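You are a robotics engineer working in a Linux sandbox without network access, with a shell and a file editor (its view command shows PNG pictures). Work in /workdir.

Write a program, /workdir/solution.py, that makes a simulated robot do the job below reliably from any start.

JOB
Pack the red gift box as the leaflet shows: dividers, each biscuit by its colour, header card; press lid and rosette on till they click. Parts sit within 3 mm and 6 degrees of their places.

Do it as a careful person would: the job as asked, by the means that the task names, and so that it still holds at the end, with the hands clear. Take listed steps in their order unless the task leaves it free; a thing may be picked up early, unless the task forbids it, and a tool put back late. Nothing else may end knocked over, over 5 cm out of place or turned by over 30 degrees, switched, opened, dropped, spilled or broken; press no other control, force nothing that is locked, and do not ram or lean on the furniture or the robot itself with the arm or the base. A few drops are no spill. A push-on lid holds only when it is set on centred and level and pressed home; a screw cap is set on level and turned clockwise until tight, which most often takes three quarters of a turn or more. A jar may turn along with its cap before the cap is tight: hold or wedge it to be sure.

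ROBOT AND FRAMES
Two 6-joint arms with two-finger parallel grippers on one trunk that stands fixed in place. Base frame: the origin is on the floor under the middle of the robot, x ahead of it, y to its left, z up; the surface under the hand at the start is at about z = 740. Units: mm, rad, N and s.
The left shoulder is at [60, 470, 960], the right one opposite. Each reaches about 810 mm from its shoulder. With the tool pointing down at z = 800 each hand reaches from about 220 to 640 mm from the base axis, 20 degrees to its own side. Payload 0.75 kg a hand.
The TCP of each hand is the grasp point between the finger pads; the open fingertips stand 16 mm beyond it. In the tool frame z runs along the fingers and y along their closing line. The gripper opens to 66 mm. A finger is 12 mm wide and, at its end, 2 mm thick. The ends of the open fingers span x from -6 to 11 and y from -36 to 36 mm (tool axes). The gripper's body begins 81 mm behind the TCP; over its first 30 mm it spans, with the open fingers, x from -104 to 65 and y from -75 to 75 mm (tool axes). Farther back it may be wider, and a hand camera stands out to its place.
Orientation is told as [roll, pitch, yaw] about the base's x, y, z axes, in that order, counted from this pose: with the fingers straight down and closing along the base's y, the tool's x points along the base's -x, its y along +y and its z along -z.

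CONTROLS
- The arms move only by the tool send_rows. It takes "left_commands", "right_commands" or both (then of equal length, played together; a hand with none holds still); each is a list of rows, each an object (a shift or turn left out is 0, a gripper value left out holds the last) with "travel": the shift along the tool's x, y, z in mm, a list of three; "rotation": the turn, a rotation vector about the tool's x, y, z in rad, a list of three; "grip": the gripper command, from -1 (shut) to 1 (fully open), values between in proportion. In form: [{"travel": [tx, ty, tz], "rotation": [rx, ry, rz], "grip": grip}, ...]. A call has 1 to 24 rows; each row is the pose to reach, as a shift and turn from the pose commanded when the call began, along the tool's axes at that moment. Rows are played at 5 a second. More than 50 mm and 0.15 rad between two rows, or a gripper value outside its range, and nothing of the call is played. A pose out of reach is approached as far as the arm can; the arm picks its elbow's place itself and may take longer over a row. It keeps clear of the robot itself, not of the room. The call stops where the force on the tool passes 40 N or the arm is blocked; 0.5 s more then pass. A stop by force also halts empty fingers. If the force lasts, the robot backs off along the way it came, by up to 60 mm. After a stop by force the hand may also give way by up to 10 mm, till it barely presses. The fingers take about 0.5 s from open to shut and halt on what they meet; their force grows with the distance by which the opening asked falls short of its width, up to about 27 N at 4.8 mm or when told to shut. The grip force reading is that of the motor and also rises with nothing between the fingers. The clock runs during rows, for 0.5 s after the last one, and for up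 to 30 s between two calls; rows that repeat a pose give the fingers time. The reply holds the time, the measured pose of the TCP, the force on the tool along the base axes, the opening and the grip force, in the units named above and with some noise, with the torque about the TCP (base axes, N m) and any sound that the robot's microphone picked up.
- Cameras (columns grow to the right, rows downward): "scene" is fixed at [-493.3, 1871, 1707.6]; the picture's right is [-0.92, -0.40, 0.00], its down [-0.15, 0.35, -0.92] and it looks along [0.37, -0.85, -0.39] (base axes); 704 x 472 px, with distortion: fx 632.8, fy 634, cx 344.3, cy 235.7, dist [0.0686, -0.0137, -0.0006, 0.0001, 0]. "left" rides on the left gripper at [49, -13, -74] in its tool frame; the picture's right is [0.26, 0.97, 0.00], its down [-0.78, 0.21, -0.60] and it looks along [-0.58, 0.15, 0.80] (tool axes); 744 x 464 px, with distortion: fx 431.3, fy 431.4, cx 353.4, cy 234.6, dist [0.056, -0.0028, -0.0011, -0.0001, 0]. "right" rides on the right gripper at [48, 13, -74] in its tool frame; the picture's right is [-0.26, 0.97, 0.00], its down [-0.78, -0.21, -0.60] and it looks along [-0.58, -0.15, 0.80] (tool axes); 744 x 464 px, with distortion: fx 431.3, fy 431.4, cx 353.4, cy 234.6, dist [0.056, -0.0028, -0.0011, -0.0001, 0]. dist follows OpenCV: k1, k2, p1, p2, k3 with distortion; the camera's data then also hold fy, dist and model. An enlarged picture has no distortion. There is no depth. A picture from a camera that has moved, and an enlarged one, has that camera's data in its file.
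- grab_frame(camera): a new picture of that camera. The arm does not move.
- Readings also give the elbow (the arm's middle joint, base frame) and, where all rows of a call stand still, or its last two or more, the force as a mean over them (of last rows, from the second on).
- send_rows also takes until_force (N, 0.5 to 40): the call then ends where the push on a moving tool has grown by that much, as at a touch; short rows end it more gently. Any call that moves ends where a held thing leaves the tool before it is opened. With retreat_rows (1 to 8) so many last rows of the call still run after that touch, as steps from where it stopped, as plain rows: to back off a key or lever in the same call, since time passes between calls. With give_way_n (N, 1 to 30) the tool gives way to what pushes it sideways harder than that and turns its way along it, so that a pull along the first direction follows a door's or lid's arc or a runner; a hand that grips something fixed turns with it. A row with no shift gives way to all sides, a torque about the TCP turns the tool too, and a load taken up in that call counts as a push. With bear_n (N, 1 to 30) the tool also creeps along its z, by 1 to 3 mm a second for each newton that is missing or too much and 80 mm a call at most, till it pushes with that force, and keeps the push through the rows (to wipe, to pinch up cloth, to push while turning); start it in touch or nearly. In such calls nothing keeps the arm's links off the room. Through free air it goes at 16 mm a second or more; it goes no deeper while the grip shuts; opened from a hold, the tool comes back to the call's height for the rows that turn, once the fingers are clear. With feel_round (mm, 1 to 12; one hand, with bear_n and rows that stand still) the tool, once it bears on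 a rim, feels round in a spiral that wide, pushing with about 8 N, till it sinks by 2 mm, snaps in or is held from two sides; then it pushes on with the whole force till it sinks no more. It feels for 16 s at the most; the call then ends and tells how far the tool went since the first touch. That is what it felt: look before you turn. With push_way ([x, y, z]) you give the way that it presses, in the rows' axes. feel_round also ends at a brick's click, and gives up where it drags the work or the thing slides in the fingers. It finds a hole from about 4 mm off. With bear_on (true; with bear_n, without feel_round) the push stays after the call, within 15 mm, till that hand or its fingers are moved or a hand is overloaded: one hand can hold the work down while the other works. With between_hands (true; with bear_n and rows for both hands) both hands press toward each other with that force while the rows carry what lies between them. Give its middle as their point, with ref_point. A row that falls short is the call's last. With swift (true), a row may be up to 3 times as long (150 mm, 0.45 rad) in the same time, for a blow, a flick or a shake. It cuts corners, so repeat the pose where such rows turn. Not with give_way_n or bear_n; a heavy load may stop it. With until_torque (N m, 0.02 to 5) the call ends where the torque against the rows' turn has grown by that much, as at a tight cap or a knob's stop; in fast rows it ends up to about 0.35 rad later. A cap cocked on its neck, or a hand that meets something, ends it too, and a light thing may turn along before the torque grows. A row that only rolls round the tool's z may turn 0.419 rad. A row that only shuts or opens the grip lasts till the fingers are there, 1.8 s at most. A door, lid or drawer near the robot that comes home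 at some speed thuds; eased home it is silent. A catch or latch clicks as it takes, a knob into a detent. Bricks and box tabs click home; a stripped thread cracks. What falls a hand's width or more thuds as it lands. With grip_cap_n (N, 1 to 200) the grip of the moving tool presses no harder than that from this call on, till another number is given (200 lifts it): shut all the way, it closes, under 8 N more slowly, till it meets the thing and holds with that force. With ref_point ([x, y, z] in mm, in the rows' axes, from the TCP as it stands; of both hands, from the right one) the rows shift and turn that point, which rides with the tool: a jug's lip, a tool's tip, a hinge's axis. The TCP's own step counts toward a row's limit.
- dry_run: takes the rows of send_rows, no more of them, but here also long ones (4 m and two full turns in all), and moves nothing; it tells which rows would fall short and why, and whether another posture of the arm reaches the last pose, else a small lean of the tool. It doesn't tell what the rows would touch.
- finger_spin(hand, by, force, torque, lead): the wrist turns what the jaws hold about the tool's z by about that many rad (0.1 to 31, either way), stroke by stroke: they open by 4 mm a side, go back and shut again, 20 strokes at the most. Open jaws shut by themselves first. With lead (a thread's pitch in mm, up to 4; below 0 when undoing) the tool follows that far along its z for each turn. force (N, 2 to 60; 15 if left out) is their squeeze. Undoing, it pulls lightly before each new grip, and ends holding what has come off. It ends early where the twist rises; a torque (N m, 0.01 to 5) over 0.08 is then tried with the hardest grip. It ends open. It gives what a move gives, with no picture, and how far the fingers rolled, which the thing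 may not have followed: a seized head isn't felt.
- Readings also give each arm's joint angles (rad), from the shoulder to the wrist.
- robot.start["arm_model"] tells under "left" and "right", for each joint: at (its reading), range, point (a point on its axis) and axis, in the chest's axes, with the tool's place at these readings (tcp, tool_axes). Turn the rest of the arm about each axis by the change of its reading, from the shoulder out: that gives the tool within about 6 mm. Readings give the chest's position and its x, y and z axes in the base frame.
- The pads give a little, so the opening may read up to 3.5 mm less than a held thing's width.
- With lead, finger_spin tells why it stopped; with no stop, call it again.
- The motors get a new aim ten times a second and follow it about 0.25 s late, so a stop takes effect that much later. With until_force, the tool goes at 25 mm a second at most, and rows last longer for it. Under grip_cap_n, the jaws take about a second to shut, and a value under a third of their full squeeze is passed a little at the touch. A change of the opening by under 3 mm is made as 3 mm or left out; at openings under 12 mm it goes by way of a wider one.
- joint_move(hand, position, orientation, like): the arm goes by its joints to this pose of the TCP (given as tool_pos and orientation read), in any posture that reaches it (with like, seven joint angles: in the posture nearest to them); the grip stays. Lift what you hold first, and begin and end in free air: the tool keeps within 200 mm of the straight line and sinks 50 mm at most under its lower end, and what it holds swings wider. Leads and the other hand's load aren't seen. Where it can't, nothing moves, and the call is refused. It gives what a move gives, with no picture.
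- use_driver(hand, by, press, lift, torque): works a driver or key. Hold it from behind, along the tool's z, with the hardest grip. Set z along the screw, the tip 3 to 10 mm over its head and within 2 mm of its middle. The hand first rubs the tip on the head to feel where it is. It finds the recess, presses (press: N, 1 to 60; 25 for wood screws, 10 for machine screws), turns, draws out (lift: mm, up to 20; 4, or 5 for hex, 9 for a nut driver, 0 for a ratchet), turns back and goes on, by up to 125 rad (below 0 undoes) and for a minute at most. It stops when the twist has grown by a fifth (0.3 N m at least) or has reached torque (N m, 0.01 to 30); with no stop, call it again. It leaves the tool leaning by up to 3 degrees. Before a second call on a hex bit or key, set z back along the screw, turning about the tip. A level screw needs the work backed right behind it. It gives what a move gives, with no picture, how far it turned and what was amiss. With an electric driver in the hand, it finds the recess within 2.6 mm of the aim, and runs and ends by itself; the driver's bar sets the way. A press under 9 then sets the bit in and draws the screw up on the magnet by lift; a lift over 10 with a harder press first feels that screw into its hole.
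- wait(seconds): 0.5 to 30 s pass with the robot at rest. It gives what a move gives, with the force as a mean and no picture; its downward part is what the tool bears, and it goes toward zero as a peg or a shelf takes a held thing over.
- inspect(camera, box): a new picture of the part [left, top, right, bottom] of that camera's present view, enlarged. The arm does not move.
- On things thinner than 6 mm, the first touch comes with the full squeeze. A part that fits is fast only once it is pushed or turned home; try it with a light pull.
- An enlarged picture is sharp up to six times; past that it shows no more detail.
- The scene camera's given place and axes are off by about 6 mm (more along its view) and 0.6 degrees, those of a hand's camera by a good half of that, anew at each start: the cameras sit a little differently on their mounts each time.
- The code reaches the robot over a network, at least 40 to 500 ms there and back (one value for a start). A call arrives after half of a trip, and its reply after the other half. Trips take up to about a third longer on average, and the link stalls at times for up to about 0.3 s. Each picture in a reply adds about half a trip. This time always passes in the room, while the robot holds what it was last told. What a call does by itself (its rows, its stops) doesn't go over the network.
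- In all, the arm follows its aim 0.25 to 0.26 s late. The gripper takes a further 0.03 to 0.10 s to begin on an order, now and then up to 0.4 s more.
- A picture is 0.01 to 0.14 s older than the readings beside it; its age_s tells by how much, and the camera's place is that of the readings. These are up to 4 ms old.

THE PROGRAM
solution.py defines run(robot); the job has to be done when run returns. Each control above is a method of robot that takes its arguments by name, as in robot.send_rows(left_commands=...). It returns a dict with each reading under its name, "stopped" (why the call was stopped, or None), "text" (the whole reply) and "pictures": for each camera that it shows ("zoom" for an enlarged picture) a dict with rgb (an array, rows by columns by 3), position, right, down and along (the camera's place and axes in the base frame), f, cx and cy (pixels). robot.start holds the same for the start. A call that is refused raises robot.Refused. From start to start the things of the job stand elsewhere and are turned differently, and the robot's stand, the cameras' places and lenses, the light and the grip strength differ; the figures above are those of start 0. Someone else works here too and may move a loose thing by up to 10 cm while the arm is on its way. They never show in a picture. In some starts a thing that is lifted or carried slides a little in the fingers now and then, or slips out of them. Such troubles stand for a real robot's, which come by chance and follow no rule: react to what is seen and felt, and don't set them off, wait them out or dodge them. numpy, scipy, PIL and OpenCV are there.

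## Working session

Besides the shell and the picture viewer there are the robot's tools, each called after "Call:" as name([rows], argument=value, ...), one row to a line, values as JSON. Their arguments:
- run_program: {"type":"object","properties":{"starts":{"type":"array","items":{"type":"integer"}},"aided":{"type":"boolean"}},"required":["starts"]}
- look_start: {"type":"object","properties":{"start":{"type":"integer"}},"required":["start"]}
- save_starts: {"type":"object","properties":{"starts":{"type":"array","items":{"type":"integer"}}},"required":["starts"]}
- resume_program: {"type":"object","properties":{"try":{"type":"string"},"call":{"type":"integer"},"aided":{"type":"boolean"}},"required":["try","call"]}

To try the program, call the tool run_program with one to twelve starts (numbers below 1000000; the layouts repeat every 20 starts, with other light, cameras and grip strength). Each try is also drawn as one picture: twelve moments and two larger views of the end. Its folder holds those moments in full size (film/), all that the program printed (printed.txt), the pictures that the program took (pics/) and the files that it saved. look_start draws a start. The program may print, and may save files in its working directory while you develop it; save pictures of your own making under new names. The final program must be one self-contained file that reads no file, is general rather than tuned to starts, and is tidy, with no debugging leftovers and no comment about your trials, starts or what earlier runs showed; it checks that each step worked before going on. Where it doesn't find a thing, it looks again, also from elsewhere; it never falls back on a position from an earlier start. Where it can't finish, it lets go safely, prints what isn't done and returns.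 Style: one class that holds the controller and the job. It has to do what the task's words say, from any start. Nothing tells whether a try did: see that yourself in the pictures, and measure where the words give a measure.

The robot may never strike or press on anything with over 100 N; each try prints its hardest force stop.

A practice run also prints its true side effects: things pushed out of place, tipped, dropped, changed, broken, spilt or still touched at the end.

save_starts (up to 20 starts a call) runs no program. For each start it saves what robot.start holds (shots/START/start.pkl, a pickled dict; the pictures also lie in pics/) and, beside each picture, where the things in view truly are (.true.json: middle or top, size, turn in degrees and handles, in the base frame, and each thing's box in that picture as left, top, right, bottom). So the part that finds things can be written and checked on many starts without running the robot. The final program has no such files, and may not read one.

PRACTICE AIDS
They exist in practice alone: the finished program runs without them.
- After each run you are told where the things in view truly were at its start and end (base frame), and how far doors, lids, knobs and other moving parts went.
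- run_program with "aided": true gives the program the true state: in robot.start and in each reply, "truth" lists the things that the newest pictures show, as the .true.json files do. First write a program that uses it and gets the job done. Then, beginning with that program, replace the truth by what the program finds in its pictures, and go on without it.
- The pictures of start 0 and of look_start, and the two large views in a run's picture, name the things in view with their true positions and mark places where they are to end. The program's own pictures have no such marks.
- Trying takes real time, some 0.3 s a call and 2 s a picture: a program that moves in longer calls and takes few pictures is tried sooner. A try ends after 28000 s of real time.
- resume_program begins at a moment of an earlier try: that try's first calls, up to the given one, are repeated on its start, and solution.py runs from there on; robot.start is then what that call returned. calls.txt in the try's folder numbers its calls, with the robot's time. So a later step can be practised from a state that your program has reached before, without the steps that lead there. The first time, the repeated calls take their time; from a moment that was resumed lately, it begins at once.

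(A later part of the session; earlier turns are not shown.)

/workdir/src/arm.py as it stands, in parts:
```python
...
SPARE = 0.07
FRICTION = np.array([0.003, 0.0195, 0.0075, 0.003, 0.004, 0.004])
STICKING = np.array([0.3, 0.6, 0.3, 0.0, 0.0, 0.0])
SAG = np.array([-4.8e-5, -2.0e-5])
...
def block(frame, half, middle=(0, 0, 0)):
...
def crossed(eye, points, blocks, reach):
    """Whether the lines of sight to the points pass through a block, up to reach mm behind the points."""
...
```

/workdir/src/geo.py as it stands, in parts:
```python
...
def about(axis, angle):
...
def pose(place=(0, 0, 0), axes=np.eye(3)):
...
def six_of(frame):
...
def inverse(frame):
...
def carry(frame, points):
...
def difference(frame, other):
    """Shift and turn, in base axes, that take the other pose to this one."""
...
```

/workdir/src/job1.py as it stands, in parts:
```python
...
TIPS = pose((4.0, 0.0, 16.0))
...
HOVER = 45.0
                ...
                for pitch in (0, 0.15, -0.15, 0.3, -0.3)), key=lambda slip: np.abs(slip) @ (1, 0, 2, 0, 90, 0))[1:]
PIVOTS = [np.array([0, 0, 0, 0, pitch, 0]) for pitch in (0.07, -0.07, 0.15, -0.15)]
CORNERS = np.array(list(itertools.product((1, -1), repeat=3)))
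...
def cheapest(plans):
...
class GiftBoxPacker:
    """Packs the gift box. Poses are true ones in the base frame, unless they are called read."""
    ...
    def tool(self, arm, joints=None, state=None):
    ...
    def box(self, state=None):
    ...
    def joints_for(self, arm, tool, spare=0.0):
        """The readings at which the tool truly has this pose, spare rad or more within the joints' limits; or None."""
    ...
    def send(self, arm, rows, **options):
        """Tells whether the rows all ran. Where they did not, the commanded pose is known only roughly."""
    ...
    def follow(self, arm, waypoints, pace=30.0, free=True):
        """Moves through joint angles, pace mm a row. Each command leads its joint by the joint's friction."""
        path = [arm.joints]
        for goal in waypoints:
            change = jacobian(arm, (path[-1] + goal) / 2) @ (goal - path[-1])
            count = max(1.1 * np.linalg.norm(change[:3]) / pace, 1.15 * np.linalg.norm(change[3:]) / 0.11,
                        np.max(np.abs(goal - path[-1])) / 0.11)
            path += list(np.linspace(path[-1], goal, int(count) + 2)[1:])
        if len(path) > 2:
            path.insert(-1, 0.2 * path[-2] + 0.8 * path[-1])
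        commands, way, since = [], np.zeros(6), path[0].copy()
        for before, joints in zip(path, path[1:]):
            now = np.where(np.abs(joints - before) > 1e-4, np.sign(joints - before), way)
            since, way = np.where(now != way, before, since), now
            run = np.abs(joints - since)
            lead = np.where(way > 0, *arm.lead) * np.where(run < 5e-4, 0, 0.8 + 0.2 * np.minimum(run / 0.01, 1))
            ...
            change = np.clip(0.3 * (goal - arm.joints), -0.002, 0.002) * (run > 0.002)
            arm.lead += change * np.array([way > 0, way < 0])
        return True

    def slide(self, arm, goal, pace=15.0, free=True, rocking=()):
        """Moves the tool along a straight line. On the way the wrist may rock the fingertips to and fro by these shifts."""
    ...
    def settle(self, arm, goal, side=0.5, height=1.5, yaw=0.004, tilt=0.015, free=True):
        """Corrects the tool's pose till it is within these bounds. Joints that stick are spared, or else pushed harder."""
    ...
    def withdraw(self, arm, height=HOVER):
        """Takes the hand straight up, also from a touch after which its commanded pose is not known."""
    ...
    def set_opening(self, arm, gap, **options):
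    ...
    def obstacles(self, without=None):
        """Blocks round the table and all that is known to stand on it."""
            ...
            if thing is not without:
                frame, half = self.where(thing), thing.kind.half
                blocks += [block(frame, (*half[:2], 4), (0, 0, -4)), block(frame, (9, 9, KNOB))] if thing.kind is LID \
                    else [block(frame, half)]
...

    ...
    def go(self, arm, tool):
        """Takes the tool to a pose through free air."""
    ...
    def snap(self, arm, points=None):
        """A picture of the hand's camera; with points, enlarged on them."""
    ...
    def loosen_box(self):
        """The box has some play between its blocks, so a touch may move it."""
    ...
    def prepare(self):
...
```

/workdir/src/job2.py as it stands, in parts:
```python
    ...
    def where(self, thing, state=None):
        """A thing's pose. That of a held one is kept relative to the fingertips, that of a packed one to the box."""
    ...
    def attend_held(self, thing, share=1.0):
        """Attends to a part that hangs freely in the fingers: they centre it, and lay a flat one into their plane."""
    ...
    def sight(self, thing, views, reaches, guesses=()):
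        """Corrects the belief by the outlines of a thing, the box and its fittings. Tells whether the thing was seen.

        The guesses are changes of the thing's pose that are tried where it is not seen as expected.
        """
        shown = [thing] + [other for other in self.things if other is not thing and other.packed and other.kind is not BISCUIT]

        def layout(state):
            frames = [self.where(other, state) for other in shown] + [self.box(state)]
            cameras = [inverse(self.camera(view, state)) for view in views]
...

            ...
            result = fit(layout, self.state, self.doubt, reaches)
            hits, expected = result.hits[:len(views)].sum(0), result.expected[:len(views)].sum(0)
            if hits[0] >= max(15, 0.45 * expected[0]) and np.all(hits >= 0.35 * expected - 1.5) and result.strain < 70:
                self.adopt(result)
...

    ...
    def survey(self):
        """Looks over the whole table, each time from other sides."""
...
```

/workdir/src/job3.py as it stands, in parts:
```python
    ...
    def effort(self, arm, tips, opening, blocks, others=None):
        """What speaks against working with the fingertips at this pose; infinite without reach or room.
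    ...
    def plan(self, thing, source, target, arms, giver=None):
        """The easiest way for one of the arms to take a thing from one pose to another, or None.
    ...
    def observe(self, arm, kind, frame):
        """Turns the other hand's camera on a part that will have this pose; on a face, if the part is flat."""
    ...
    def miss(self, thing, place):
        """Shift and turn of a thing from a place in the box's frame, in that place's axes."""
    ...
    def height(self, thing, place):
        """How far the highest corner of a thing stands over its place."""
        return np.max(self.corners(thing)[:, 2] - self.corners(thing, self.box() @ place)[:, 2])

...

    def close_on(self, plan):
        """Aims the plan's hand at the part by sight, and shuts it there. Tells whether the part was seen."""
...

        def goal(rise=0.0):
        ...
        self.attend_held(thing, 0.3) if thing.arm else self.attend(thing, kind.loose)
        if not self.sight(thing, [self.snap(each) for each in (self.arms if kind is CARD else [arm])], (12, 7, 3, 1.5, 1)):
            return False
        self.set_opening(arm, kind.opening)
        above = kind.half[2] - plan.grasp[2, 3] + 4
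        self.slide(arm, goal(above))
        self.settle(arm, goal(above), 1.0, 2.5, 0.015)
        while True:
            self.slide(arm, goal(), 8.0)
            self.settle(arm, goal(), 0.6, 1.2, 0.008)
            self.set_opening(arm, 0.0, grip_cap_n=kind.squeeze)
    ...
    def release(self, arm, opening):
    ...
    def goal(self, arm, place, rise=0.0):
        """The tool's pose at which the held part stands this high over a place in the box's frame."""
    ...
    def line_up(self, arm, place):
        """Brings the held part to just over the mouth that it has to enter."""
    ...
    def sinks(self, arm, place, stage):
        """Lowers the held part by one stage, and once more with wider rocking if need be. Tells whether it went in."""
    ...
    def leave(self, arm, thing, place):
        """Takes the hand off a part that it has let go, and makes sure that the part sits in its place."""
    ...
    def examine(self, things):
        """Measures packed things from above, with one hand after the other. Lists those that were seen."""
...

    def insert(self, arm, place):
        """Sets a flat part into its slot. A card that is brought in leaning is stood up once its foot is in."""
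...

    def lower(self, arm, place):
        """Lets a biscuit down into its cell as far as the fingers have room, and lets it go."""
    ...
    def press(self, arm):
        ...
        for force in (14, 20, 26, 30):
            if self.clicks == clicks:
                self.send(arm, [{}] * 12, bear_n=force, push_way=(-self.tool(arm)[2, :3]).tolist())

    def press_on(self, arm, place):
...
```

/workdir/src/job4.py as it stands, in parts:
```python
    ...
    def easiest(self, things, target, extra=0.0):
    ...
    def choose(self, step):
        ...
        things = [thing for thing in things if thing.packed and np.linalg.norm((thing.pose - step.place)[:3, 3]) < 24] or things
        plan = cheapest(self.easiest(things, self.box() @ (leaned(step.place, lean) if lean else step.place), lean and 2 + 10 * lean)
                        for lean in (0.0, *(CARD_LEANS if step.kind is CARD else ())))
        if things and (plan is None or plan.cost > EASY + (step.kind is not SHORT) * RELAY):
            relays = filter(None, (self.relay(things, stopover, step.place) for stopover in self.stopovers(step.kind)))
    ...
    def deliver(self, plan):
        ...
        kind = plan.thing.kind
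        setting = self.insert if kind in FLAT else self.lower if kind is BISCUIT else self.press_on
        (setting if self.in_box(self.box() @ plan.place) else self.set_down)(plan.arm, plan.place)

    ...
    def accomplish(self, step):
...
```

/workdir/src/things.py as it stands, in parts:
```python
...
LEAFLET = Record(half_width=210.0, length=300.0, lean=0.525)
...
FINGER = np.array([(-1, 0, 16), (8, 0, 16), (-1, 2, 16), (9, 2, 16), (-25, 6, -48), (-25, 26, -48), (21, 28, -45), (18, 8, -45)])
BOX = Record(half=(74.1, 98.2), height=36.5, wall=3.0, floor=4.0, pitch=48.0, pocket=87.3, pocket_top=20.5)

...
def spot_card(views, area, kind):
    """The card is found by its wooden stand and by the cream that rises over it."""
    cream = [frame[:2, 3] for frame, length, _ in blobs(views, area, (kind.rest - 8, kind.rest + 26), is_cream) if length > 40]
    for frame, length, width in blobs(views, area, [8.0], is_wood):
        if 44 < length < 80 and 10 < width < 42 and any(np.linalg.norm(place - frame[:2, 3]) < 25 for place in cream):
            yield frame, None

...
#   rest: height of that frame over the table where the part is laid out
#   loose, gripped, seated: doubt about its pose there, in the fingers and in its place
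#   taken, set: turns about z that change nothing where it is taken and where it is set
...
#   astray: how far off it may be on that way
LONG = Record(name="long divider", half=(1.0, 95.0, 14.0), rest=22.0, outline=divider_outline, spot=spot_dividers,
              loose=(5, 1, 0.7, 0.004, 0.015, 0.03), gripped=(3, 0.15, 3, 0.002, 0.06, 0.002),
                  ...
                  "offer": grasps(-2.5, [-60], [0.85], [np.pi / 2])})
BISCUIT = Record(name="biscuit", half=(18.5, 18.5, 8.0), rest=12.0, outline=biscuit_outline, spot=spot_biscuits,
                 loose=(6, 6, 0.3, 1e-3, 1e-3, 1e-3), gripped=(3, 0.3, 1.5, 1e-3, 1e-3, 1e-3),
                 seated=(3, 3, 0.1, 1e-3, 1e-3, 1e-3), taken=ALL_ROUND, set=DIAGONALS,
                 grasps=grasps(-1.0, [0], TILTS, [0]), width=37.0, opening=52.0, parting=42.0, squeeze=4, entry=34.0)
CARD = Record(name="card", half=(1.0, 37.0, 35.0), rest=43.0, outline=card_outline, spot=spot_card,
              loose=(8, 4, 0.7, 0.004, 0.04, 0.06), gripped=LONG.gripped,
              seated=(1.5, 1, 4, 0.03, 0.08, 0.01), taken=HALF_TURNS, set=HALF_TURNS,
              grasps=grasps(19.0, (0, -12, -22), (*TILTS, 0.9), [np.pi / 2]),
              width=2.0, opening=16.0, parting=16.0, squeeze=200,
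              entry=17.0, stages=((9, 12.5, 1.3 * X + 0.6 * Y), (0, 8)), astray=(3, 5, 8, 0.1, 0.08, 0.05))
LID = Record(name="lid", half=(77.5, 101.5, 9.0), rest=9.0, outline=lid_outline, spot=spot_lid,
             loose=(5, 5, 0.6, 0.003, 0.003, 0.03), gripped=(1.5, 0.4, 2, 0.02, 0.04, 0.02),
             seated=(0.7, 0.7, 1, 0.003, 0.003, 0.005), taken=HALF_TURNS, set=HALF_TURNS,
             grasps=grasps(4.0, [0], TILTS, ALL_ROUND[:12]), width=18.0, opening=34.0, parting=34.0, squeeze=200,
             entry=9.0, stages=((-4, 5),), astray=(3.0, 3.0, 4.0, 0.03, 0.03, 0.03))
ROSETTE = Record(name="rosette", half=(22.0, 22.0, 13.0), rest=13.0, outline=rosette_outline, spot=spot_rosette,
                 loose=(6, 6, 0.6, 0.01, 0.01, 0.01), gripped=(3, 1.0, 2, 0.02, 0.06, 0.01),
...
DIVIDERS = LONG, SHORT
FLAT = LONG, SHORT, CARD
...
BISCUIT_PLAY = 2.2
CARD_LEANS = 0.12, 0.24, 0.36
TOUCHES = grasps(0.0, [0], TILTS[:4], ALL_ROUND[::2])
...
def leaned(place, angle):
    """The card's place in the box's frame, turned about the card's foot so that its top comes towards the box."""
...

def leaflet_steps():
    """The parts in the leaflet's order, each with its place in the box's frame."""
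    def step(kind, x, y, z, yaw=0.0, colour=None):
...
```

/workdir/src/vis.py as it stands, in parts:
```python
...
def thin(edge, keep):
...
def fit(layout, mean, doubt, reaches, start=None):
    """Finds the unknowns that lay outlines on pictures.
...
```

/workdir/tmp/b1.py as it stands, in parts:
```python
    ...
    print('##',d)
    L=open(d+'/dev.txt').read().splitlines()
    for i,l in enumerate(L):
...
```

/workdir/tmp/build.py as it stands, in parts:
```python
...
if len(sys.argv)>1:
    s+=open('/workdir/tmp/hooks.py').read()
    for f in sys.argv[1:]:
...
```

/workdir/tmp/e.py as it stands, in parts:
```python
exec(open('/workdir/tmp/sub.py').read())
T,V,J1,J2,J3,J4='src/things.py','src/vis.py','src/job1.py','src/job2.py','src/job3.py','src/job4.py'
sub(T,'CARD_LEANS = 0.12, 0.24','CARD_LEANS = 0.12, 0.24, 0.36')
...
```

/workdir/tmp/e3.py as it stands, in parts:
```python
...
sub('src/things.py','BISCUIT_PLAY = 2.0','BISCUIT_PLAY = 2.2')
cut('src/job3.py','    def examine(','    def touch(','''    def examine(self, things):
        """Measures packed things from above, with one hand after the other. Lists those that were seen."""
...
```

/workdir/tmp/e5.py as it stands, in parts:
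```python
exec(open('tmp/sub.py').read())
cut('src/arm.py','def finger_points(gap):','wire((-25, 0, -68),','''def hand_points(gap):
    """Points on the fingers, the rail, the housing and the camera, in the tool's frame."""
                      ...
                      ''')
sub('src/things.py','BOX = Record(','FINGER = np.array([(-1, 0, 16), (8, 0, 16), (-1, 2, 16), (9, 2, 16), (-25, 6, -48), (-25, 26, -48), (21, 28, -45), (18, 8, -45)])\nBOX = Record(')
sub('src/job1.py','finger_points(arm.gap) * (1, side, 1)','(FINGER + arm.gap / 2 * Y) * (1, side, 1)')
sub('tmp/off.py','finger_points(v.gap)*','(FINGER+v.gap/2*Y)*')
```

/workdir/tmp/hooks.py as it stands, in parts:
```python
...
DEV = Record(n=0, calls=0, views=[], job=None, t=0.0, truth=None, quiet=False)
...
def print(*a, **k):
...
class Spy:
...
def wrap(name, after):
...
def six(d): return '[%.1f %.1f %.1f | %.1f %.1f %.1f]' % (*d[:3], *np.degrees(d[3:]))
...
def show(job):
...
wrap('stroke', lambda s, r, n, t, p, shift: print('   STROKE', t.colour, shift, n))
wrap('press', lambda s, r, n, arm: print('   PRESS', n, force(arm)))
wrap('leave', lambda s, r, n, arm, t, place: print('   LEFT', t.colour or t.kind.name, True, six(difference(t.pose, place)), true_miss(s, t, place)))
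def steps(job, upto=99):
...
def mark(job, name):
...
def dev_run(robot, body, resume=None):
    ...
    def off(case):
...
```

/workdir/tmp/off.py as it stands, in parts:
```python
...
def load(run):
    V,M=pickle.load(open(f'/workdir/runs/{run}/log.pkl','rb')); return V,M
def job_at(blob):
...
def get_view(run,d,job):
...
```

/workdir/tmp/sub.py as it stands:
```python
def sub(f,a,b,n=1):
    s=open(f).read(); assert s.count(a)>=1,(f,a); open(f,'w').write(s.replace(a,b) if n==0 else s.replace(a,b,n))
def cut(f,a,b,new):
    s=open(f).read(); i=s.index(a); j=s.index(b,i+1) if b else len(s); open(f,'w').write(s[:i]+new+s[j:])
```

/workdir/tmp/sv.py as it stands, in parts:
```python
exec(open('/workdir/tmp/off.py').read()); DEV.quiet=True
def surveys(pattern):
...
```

```bash
cd /workdir; python - <<'E'
exec(open('tmp/sub.py').read())
sub('src/job1.py','''            arm.lead += change * np.array([way > 0, way < 0])
''','''            arm.lead = np.clip(arm.lead + change * np.array([way > 0, way < 0]), -MOST_LEAD, MOST_LEAD)
''')
sub('src/arm.py','''STICKING =''','''MOST_LEAD = FRICTION + 0.011
STICKING =''')
sub('src/job1.py','''                frame, half = self.where(thing), thing.kind.half
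''','''                frame, half = self.where(thing), np.add(thing.kind.half, 0 if thing.packed else thing.kind.margin)
''')
sub('src/things.py','''#   loose, gripped, seated:''','''#   margin: room that the hands leave round it there
#   loose, gripped, seated:''')
sub('src/things.py','rest=22.0, outline','rest=22.0, margin=0.0, outline')
sub('src/things.py','rest=12.0, outline','rest=12.0, margin=0.0, outline')
sub('src/things.py','rest=43.0, outline','rest=43.0, margin=10.0, outline')
sub('src/things.py','rest=9.0, outline','rest=9.0, margin=0.0, outline')
sub('src/things.py','rest=13.0, outline','rest=13.0, margin=3.0, outline')
sub('src/things.py','''    """The card is found by its wooden stand and by the cream that rises over it."""''','''    """The card is found by the near edge of its wooden stand and by the cream that rises over it."""''')
sub('src/things.py','''for place in cream):
            yield frame, None''','''for place in cream):
            yield frame @ pose((10 - width / 2, 0, 0)), None''')
sub('src/job3.py','''(12, 7, 3, 1.5, 1)):
            return False
        self.set_opening(arm, kind.opening)
        above = kind.half[2] - plan.grasp[2, 3] + 4
        self.slide(arm, goal(above))
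        self.settle(arm, goal(above), 1.0, 2.5, 0.015)
        while True:
            self.slide(arm, goal(), 8.0)
''','''(12, 7, 3, 1.5, 1), guesses):
            return False
        self.set_opening(arm, kind.opening)
        above = kind.half[2] - plan.grasp[2, 3] + 4
        self.descend(arm, goal(above), 15.0)
        self.settle(arm, goal(above), 1.0, 2.5, 0.015)
        while True:
            self.descend(arm, goal(), 8.0)
''')
sub('src/job3.py','''        if not self.sight(thing, [self.snap(each) for each in (self.arms if kind is CARD else [arm])], (12, 7, 3, 1.5, 1), guesses):
''','''        lookers, guesses = (self.arms, ALONG_STAND) if kind is CARD else ([arm], ())
        if not self.sight(thing, [self.snap(each) for each in lookers], (12, 7, 3, 1.5, 1), guesses):
''')
sub('src/job3.py','''    def close_on(self, plan):''','''    def descend(self, arm, goal, pace):
        """Slides the empty hand down, and backs off where it lands on something."""
        if not self.slide(arm, goal, pace) or difference(self.tool(arm), goal)[2] > 9:
            self.withdraw(arm)
            raise RuntimeError(f"the {arm.name} hand has landed on something")

    def close_on(self, plan):''')
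sub('src/job1.py','''PIVOTS = ''','''ALONG_STAND = [np.array([0, along, 0, 0, 0, 0]) for along in (14, -14, 28, -28)]
PIVOTS = ''')
E
cat > tmp/c5.py <<'E'
exec(open('/workdir/tmp/off.py').read()); DEV.quiet=True
import re,sys
old=GiftBoxPacker.outline
def variant(name):
    LID.gripped=(1.5,0.4,2,0.02 if 'r' not in name else 0.007,0.04,0.02)
    def outline(self,thing):
        f=old(self,thing)
        if thing.kind is not LID or 'b' not in name: return f
        frame=self.where(thing); back=[block(self.leaflet,(80,LEAFLET.half_width+8,220),(57,0,150))]
        def g(eye):
            edges=f(eye)
            for e in edges:
                if e.test is clear_edge: thin(e,~crossed(carry(frame,eye),carry(frame,e.points),back,400.))
            return edges
        return g
    GiftBoxPacker.outline=outline
for r in sorted(glob.glob('/workdir/runs/'+sys.argv[1])):
    run=r.split('/')[-1]; txt=open(r+'/dev.txt').read()
    if 'PICK lid' not in txt: continue
    V,M=load(run); txt=txt[txt.index('PICK lid'):]; ns=[int(n) for n in re.findall(r'sight \w+ v(\d+) .*in hand',txt)][:3]
    for name in ('-','r','b','rb'):
        variant(name); pose0=None; o=[]
        for i,n in enumerate(ns):
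            job=job_at(V[n+1]['state']); th=[a.held for a in job.arms if a.held][0]; views=[get_view(run,V[k],job) for k in (n,n+1)]
            if i==0: ref=th.pose.copy()
            else: th.pose=pose0
            if i<2: job.attend_held(th,(1,0.5)[i])
            ok=job.sight(th,views,((10,6,3,1.5,0.8),(4,2,1,0.7),(8,4,2,1))[i]); pose0=th.pose
            o.append('%d %s %s'%(ok,DEV.fit.split()[1],six(difference(th.pose,ref))) if i!=1 else '')
            if name=='rb' and i==2 and len(sys.argv)>2:
                pass
        print(run[2:],'%2s'%name,*o,six(six_of(inverse(job.box())@job.where(th))),flush=True)
E
python tmp/c5.py '038_start*'
```

```text
8_start38  - 1 161/203 [0.4 0.0 -2.1 | -0.7 -0.1 -0.3]  1 149/208 [1.2 -0.4 -3.2 | -1.0 1.1 -0.3] [-0.4 -0.2 39.4 | -0.1 0.6 -0.2]
8_start38  r 1 163/205 [0.3 0.1 -2.0 | -0.7 -0.1 -0.2]  1 149/211 [1.2 -0.4 -3.2 | -1.0 1.1 -0.3] [-0.5 -0.1 39.5 | -0.1 0.6 -0.3]
8_start38  b 1 84/112 [1.2 0.5 -3.4 | -1.6 2.7 0.2]  1 74/121 [1.2 -0.2 -3.2 | -1.0 1.1 -0.5] [-0.6 0.2 39.5 | -0.3 0.6 -0.2]
8_start38 rb 1 85/112 [1.1 0.3 -3.1 | -1.3 2.2 0.1]  1 73/121 [1.2 -0.3 -3.2 | -1.0 1.1 -0.5] [-0.6 0.2 39.5 | -0.3 0.6 -0.2]
8_start41  - 1 125/151 [0.4 -0.0 -0.8 | -0.2 0.3 -0.0]  1 106/142 [1.1 0.1 -1.7 | -0.6 0.4 -0.2] [-0.9 0.5 39.3 | 0.5 0.3 0.2]
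8_start41  r 1 121/151 [0.2 -0.1 -0.5 | -0.1 0.2 -0.1]  1 106/141 [1.1 0.1 -1.7 | -0.6 0.5 -0.2] [-0.9 0.5 39.3 | 0.4 0.3 0.2]
8_start41  b 1 77/102 [0.0 -0.1 -0.3 | 0.1 -0.3 -0.3]  1 85/96 [1.2 0.1 -2.1 | -0.5 -0.3 -0.3] [-1.0 0.5 39.6 | 0.5 -0.3 0.3]
8_start41 rb 1 77/104 [-0.0 -0.2 -0.3 | 0.2 -0.3 -0.4]  1 82/97 [1.2 0.1 -2.1 | -0.5 -0.3 -0.3] [-1.0 0.5 39.6 | 0.5 -0.3 0.3]
8_start42  - 1 135/246 [-0.5 0.1 -0.2 | -2.0 -0.0 0.5]  1 126/240 [-1.0 0.3 0.7 | -2.8 -1.8 1.0] [0.5 2.5 40.8 | 2.2 -1.2 -0.1]
8_start42  r 1 125/242 [-0.5 -0.1 -0.1 | -0.1 0.1 -0.0]  1 110/233 [-1.1 -0.0 0.8 | -0.8 -2.5 0.3] [0.8 2.1 40.8 | 1.2 -3.1 -0.3]
8_start42  b 1 116/166 [-0.3 0.1 -0.3 | -2.2 1.4 1.0]  1 96/161 [-1.0 0.3 0.7 | -2.9 -2.0 0.9] [0.6 2.5 40.8 | 2.3 -1.3 0.1]
8_start42 rb 1 108/166 [-0.4 0.0 -0.2 | -0.3 0.4 2.3]  1 86/160 [-1.0 0.2 0.7 | -1.7 -1.8 1.9] [0.7 2.3 40.8 | 1.7 -1.6 -1.2]
8_start52  - 1 111/155 [0.4 0.2 -1.1 | -0.6 -0.0 0.0]  1 83/157 [0.2 -0.0 -1.0 | -1.4 2.6 -0.1] [2.8 0.7 41.6 | 0.2 2.4 -0.0]
8_start52  r 1 117/155 [0.3 0.2 -1.0 | -0.5 -0.1 -0.1]  1 105/153 [-0.0 -0.0 -0.2 | -1.2 3.4 0.5] [3.2 0.7 41.0 | -0.1 3.0 -0.6]
8_start52  b 1 69/89 [-0.0 0.1 -0.4 | -0.3 0.4 0.4]  1 66/101 [0.6 -0.9 -1.5 | -1.1 2.6 0.2] [3.1 -0.0 41.4 | 0.2 2.6 -0.3]
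8_start52 rb 1 68/91 [0.0 0.1 -0.4 | -0.3 0.8 0.6]  1 66/102 [0.3 -0.3 -2.0 | -0.7 -1.0 -0.0] [3.2 0.7 41.8 | 0.8 -1.0 -0.1]
8_start57  - 1 122/155 [0.1 -0.1 -0.6 | -0.2 0.6 0.1]  1 105/171 [-0.3 -0.1 0.7 | -1.2 0.8 -0.2] [0.9 0.8 37.4 | 1.2 0.3 0.3]
8_start57  r 1 121/155 [0.1 -0.1 -0.6 | -0.2 0.6 0.1]  1 102/169 [-0.3 -0.0 0.6 | -1.3 0.8 -0.2] [0.8 0.7 37.6 | 1.3 0.3 0.3]
8_start57  b 1 65/99 [-0.0 0.1 0.5 | -1.4 2.8 0.0]  1 69/112 [0.0 0.2 -0.4 | -2.1 -0.5 -0.7] [0.6 0.9 38.6 | 2.3 -0.7 0.8]
8_start57 rb 1 73/91 [0.1 -0.1 -0.7 | -0.1 -0.1 -0.2]  1 76/126 [-0.4 -0.0 0.3 | -0.9 -1.1 -0.4] [1.1 0.8 37.9 | 1.4 -1.6 0.4]
8_start66  - 1 85/158 [0.2 0.7 -1.6 | 0.1 -1.0 0.2]  1 84/133 [-2.2 -0.1 0.6 | -0.3 0.4 0.4] [0.6 0.9 38.5 | -0.1 0.1 -0.2]
8_start66  r 1 86/159 [0.2 0.7 -1.6 | 0.1 -1.0 0.2]  1 83/133 [-2.2 -0.1 0.6 | -0.3 0.3 0.4] [0.5 0.9 38.6 | -0.1 0.1 -0.1]
8_start66  b 1 46/86 [-0.2 0.5 -1.8 | -1.3 -2.7 -0.3]  1 38/80 [-1.5 0.0 -1.0 | -1.9 -3.4 -0.4] [-0.7 0.1 39.7 | 2.9 -2.5 1.3]
8_start66 rb 0 40/96 [0.0 0.0 0.0 | 0.0 0.0 0.0]  1 48/103 [-0.7 0.1 -1.8 | -1.1 -0.9 0.1] [-1.6 -0.1 40.1 | 1.1 -0.6 0.5]
```

```bash
cd /workdir; python - <<'E'
import cv2,numpy as np
o=[]
for r,n in (('038_start42',236),('038_start42',240),('038_start57',230),('038_start66',222)):
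    im=cv2.imread(f'runs/{r}/view_{n:03d}.png')[::-1,::-1]; print(im.shape)
    im=cv2.resize(im,None,fx=950/im.shape[1],fy=950/im.shape[1],interpolation=cv2.INTER_CUBIC); o.append(im[:580])
cv2.imwrite('tmp/a.jpg',np.vstack([np.hstack(o[:2]),np.hstack(o[2:])]),[1,92])
E
```

```text
(462, 744, 3)
(462, 744, 3)
(462, 744, 3)
(462, 744, 3)
```

View /workdir/tmp/a.jpg

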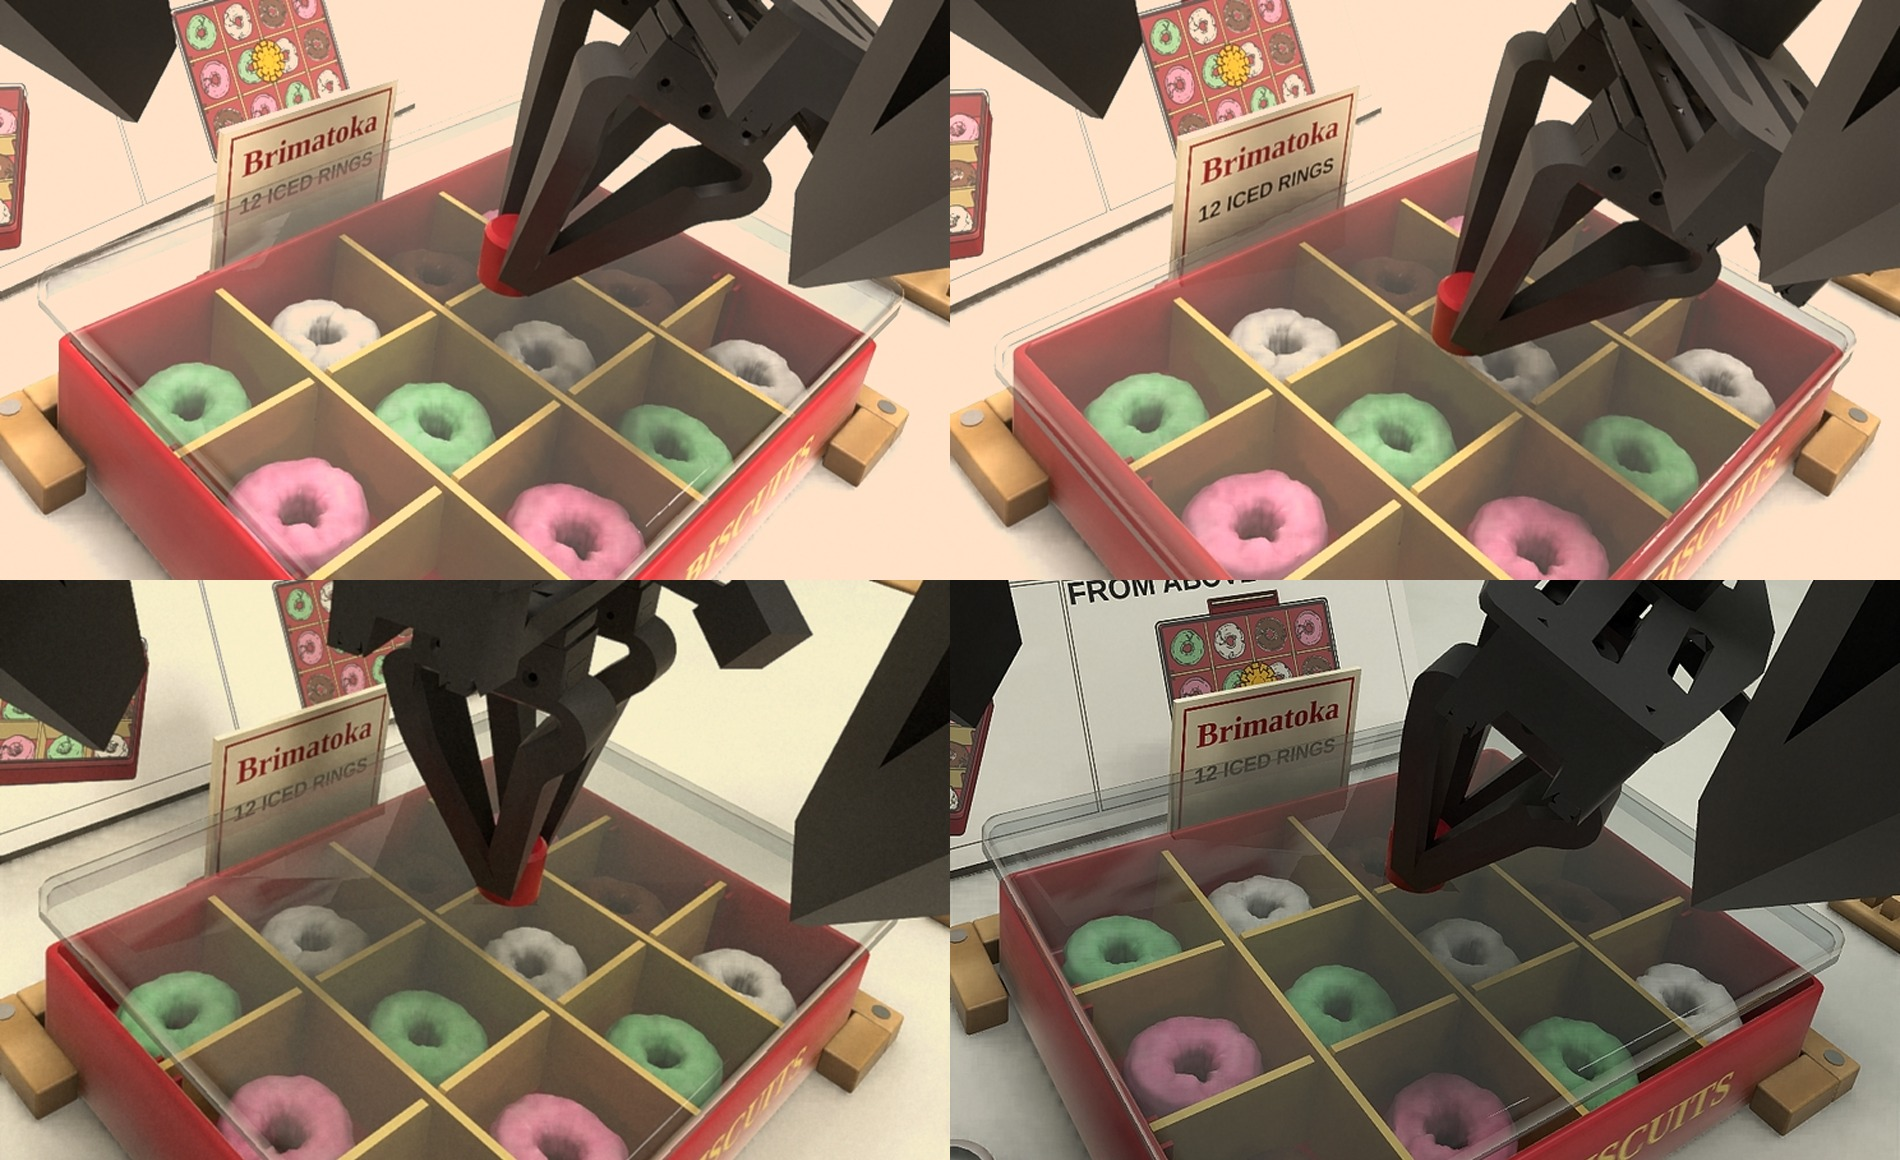

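```bash
cd /workdir; python - <<'E'
exec(open('tmp/sub.py').read())
sub('src/things.py','gripped=(1.5, 0.4, 2, 0.02, 0.04, 0.02)','gripped=(1.5, 0.4, 2, 0.005, 0.03, 0.012)')
sub('src/things.py','stages=((-4, 5),), astray=(3.0, 3.0, 4.0, 0.03, 0.03, 0.03))','stages=((-4, 4, 0.6 * X, 0.6 * Y),), astray=(3.0, 3.0, 6.0, 0.08, 0.08, 0.04))')
sub('src/job3.py','''        """How far the highest corner of a thing stands over its place."""
''','''        """How far the highest corner of a thing stands over its place. Of the clear lid, only the knob is trusted."""
        if thing.kind is LID:
            return self.miss(thing, place)[2]
''')
sub('src/job2.py','''            hits, expected = result.hits[:len(views)].sum(0), result.expected[:len(views)].sum(0)
''','''            hits, expected = result.hits[:len(views)].sum(0), plain * result.expected[:len(views)].sum(0)
''')
sub('src/job2.py','''
        def layout(state):''','''        plain = 0.6 if thing.kind is LID and len(views) > 1 else 1.0

        def layout(state):''')
sub('src/job2.py','''        The guesses are changes of the thing's pose that are tried where it is not seen as expected.
''','''        The guesses are changes of the thing's pose that are tried where it is not seen as expected.
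        Less is asked of the clear lid where it is watched over the box.
''')
sub('src/job3.py','''            if self.clicks == clicks:
                self.send(arm, [{}] * 12, bear_n=force, push_way=(-self.tool(arm)[2, :3]).tolist())
''','''            if not self.send(arm, [{}] * 12, bear_n=force, push_way=(-self.tool(arm)[2, :3]).tolist()) or self.clicks > clicks:
                return
''')
sub('src/things.py','pocket=87.3,','pocket=87.6,')
sub('src/things.py','stages=((9, 12.5, 1.3 * X + 0.6 * Y), (0, 8))','stages=((9, 12.5), (0, 8))')
sub('src/things.py','CARD_LEANS = 0.12, 0.24, 0.36','''CARD_LEANS = 0.0, 0.12, 0.24, 0.36
CARD_COCK = 0.15
CARD_HOOKED = 11.0''')
sub('src/things.py','''def leaflet_steps():''','''def cocked(place, side, angle, inset):
    """The card's place, turned in its plane so that the foot's corner on this side is lowest, and set in from that side."""
    corner = pose((0, side * CARD.half[1], -CARD.half[2]))
    return place @ corner @ pose(-side * inset * Y, about(X, -side * angle)) @ inverse(corner)


def leaflet_steps():''')
sub('src/job4.py','''        plan = cheapest(self.easiest(things, self.box() @ (leaned(step.place, lean) if lean else step.place), lean and 2 + 10 * lean)
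                        for lean in (0.0, *(CARD_LEANS if step.kind is CARD else ())))
''','''        plan = cheapest(self.easiest(things, self.box() @ leaned(step.place, lean), lean_cost(lean))
                        for lean in (CARD_LEANS if step.kind is CARD else [0.0]))
''')
sub('src/things.py','''def cocked(''','''def lean_cost(angle):
    return angle and 2 + 10 * angle


def cocked(''')
sub('src/job4.py','''        setting = self.insert if kind in FLAT else self.lower if kind is BISCUIT else self.press_on
''','''        setting = self.insert if kind in DIVIDERS else self.tuck if kind is CARD else self.lower if kind is BISCUIT else self.press_on
''')
s=open('src/job3.py').read(); a=s.index('    def insert('); b=s.index('    def lower(')
new='''    def back_out(self, arm, place):
        self.withdraw(arm, HOVER - self.miss(arm.held, place)[2])
        self.loosen_box()

    def check_seat(self, arm, thing, place):
        """Takes the hand off a flat part, and makes sure that the part is down in its slot."""
        self.leave(arm, thing, place)
        if self.height(thing, place) > 3 and self.examine([thing]) and self.height(thing, place) > 3:
            raise RuntimeError(f"the {thing.kind.name} stands too high")
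        thing.pose, self.focus = place, None

    def insert(self, arm, place):
        """Sets a divider into its slots."""
        thing, kind = arm.held, arm.held.kind
        self.go(arm, self.goal(arm, place, HOVER))
        self.observe(arm, kind, self.box() @ place)
        for _ in range(5):
            self.line_up(arm, place)
            if all(self.sinks(arm, place, stage) for stage in kind.stages):
                self.release(arm, kind.parting)
                return self.check_seat(arm, thing, place)
            self.back_out(arm, place)
        raise RuntimeError(f"the {kind.name} does not go in")

    def way_in(self, arm, upright):
        """How far the held card has to lean for the arm to reach its pocket, and which corner goes in first."""
        blocks = self.obstacles(arm.held)

        def cost(lean, side):
            places = (cocked(leaned(upright, lean), side, angle, 0.0) for angle in (CARD_COCK, 0.0))
            return lean_cost(lean) + max(self.effort(arm, self.goal(arm, place) @ TIPS, 0.0, blocks) for place in places)

        way = cheapest(Record(cost=cost(lean, side), lean=lean, side=side)
                       for lean in (*CARD_LEANS, CARD_LEANS[-1] + 0.08) for side in (1, -1))
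        return way.lean, way.side

    def hook_in(self, arm, place, side):
        """Dips one corner of the card into the pocket, slides it against the pocket's end, and levels the card there."""
        entering = cocked(place, side, CARD_COCK, 3.5)
        self.go(arm, self.goal(arm, entering, HOVER))
        self.observe(arm, CARD, self.box() @ place)
        self.line_up(arm, entering)
        self.slide(arm, self.goal(arm, entering, CARD_HOOKED), 2.5, free=False)
        self.settle(arm, self.goal(arm, entering, CARD_HOOKED), 1.5, 2.0, 0.02, 0.03, free=False)
        for angle, inset in ((CARD_COCK, -1.0), (0.0, -1.5)):
            self.slide(arm, self.goal(arm, cocked(place, side, angle, inset), CARD_HOOKED), 2.5, free=False)

    def tuck(self, arm, place):
        """Sets the card into its pocket. Where it is brought in leaning, it is stood up once its foot is in."""
        thing, upright = arm.held, leaned(place, np.arcsin(place[0, 2]))
        for _ in range(5):
            lean, side = self.way_in(arm, upright)
            place = leaned(upright, lean)
            self.hook_in(arm, place, side)
            if all(self.sinks(arm, place, stage) for stage in (CARD.stages[:1] if lean else CARD.stages)):
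                tips = inverse(self.box()) @ self.goal(arm, upright, CARD.stages[0][0]) @ TIPS
                self.release(arm, CARD.parting)
                if lean:
                    self.stand_up(arm, tips, lean)
                return self.check_seat(arm, thing, upright)
            self.back_out(arm, place)
        raise RuntimeError("the card does not go in")

    def stand_up(self, arm, tips, lean):
        """Pushes the leaning card upright with the near finger, so that it slides home. The tips would hold it upright."""
        for more in np.arange(0, 0.5, 0.05):
            axes = about(Y, -lean - more) @ tips[:3, :3]
            goal = self.box() @ pose(tips[:3, 3] + (CARD.parting / 2 - 1) * X, axes) @ inverse(TIPS)
            if self.joints_for(arm, goal, SPARE) is not None:
                self.slide(arm, goal, 3.0, free=False)
                self.settle(arm, goal, 1.0, 3.0, 0.03, 0.03, free=False)
                return

'''
open('src/job3.py','w').write(s[:a]+new+s[b:])
sub('tmp/hooks.py',"wrap('press',","wrap('way_in', lambda s, r, n, *a: print('   WAY', r))\nwrap('press',")
E
cat > tmp/exp.py <<'E'
def trial(job):
    job.prepare(); job.survey(); show(job); mark(job, 'surveyed')
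    for i in (17, 18): job.accomplish(job.steps[i])
def run(robot): dev_run(robot, trial)
E
python tmp/build.py tmp/exp.py; sed -i 's/^/ /' /dev/null; for r in 038_start47 038_start38 038_start66 038_start54; do python tmp/k1.py $r; done
```

```text
2159 lines
038_start47 [492.673  -1.577]
   left 0 -22 t0.90 c2.5 set6.4 pick4.2 q2 1.16 el 0.52
   left 0.12 -22 t0.60 c1.2 set2.3 pick1.3 q2 1.10 el 0.49 | -22 t0.75 c1.8 set2.1 pick2.7 q2 1.06 el 0.64
   left 0.24 -22 t0.45 c0.7 set1.6 pick0.6 q2 1.04 el 0.59 | -12 t0.45 c0.6 set1.9 pick0.6 q2 1.08 el 0.51
   left 0.36 -22 t0.30 c0.4 set1.3 pick0.4 q2 1.01 el 0.63 | -12 t0.30 c0.3 set1.6 pick0.4 q2 1.05 el 0.55
   right 0.12 -22 t0.75 c1.8 set2.6 pick2.5 q2 1.12 el 0.52 | -22 t0.90 c2.5 set2.8 pick4.0 q2 1.12 el 0.61
   right 0.24 -22 t0.45 c0.7 set2.0 pick0.6 q2 1.09 el 0.49 | -22 t0.60 c1.2 set1.7 pick1.2 q2 1.03 el 0.65
   right 0.36 -22 t0.30 c0.4 set1.5 pick0.4 q2 1.04 el 0.57 | -22 t0.45 c0.7 set1.2 pick0.6 q2 0.98 el 0.74
038_start38 [538.265  -9.29 ]
   left 0.36 -22 t0.60 c1.2 set2.4 pick1.0 q2 1.13 el 0.48 | -22 t0.75 c1.8 set2.4 pick1.9 q2 1.11 el 0.58
   right 0.36 -22 t0.60 c1.2 set2.1 pick1.2 q2 1.09 el 0.56 | -12 t0.60 c1.1 set2.5 pick1.2 q2 1.13 el 0.49
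038_start66 [537.064 -58.752]
   right 0.12 -22 t0.90 c2.5 set6.9 pick3.7 q2 1.18 el 0.49
   right 0.24 -22 t0.45 c0.7 set2.3 pick0.8 q2 1.09 el 0.47 | -22 t0.60 c1.2 set2.0 pick1.5 q2 1.05 el 0.61
   right 0.36 -22 t0.30 c0.4 set1.4 pick0.5 q2 1.02 el 0.61 | -12 t0.30 c0.3 set1.7 pick0.5 q2 1.06 el 0.54
038_start54 [492.857 -62.731]
   left 0.36 -22 t0.60 c1.2 set2.2 pick0.9 q2 1.12 el 0.51 | -22 t0.75 c1.8 set2.1 pick1.9 q2 1.09 el 0.64
   right 0 -22 t0.60 c1.2 set2.2 pick1.7 q2 1.08 el 0.54 | -12 t0.60 c1.1 set2.6 pick1.6 q2 1.11 el 0.48
   right 0.12 -22 t0.30 c0.4 set2.0 pick0.5 q2 1.06 el 0.48 | -22 t0.45 c0.7 set1.5 pick0.8 q2 0.99 el 0.66
   right 0.24 -22 t0.30 c0.4 set1.1 pick0.5 q2 0.93 el 0.75 | -12 t0.30 c0.3 set1.2 pick0.5 q2 0.96 el 0.70
   right 0.36 -22 t0.15 c0.2 set0.9 pick0.4 q2 0.91 el 0.80 | -12 t0.15 c0.1 set1.0 pick0.4 q2 0.94 el 0.75sed: couldn't edit /dev/null: not a regular file
```

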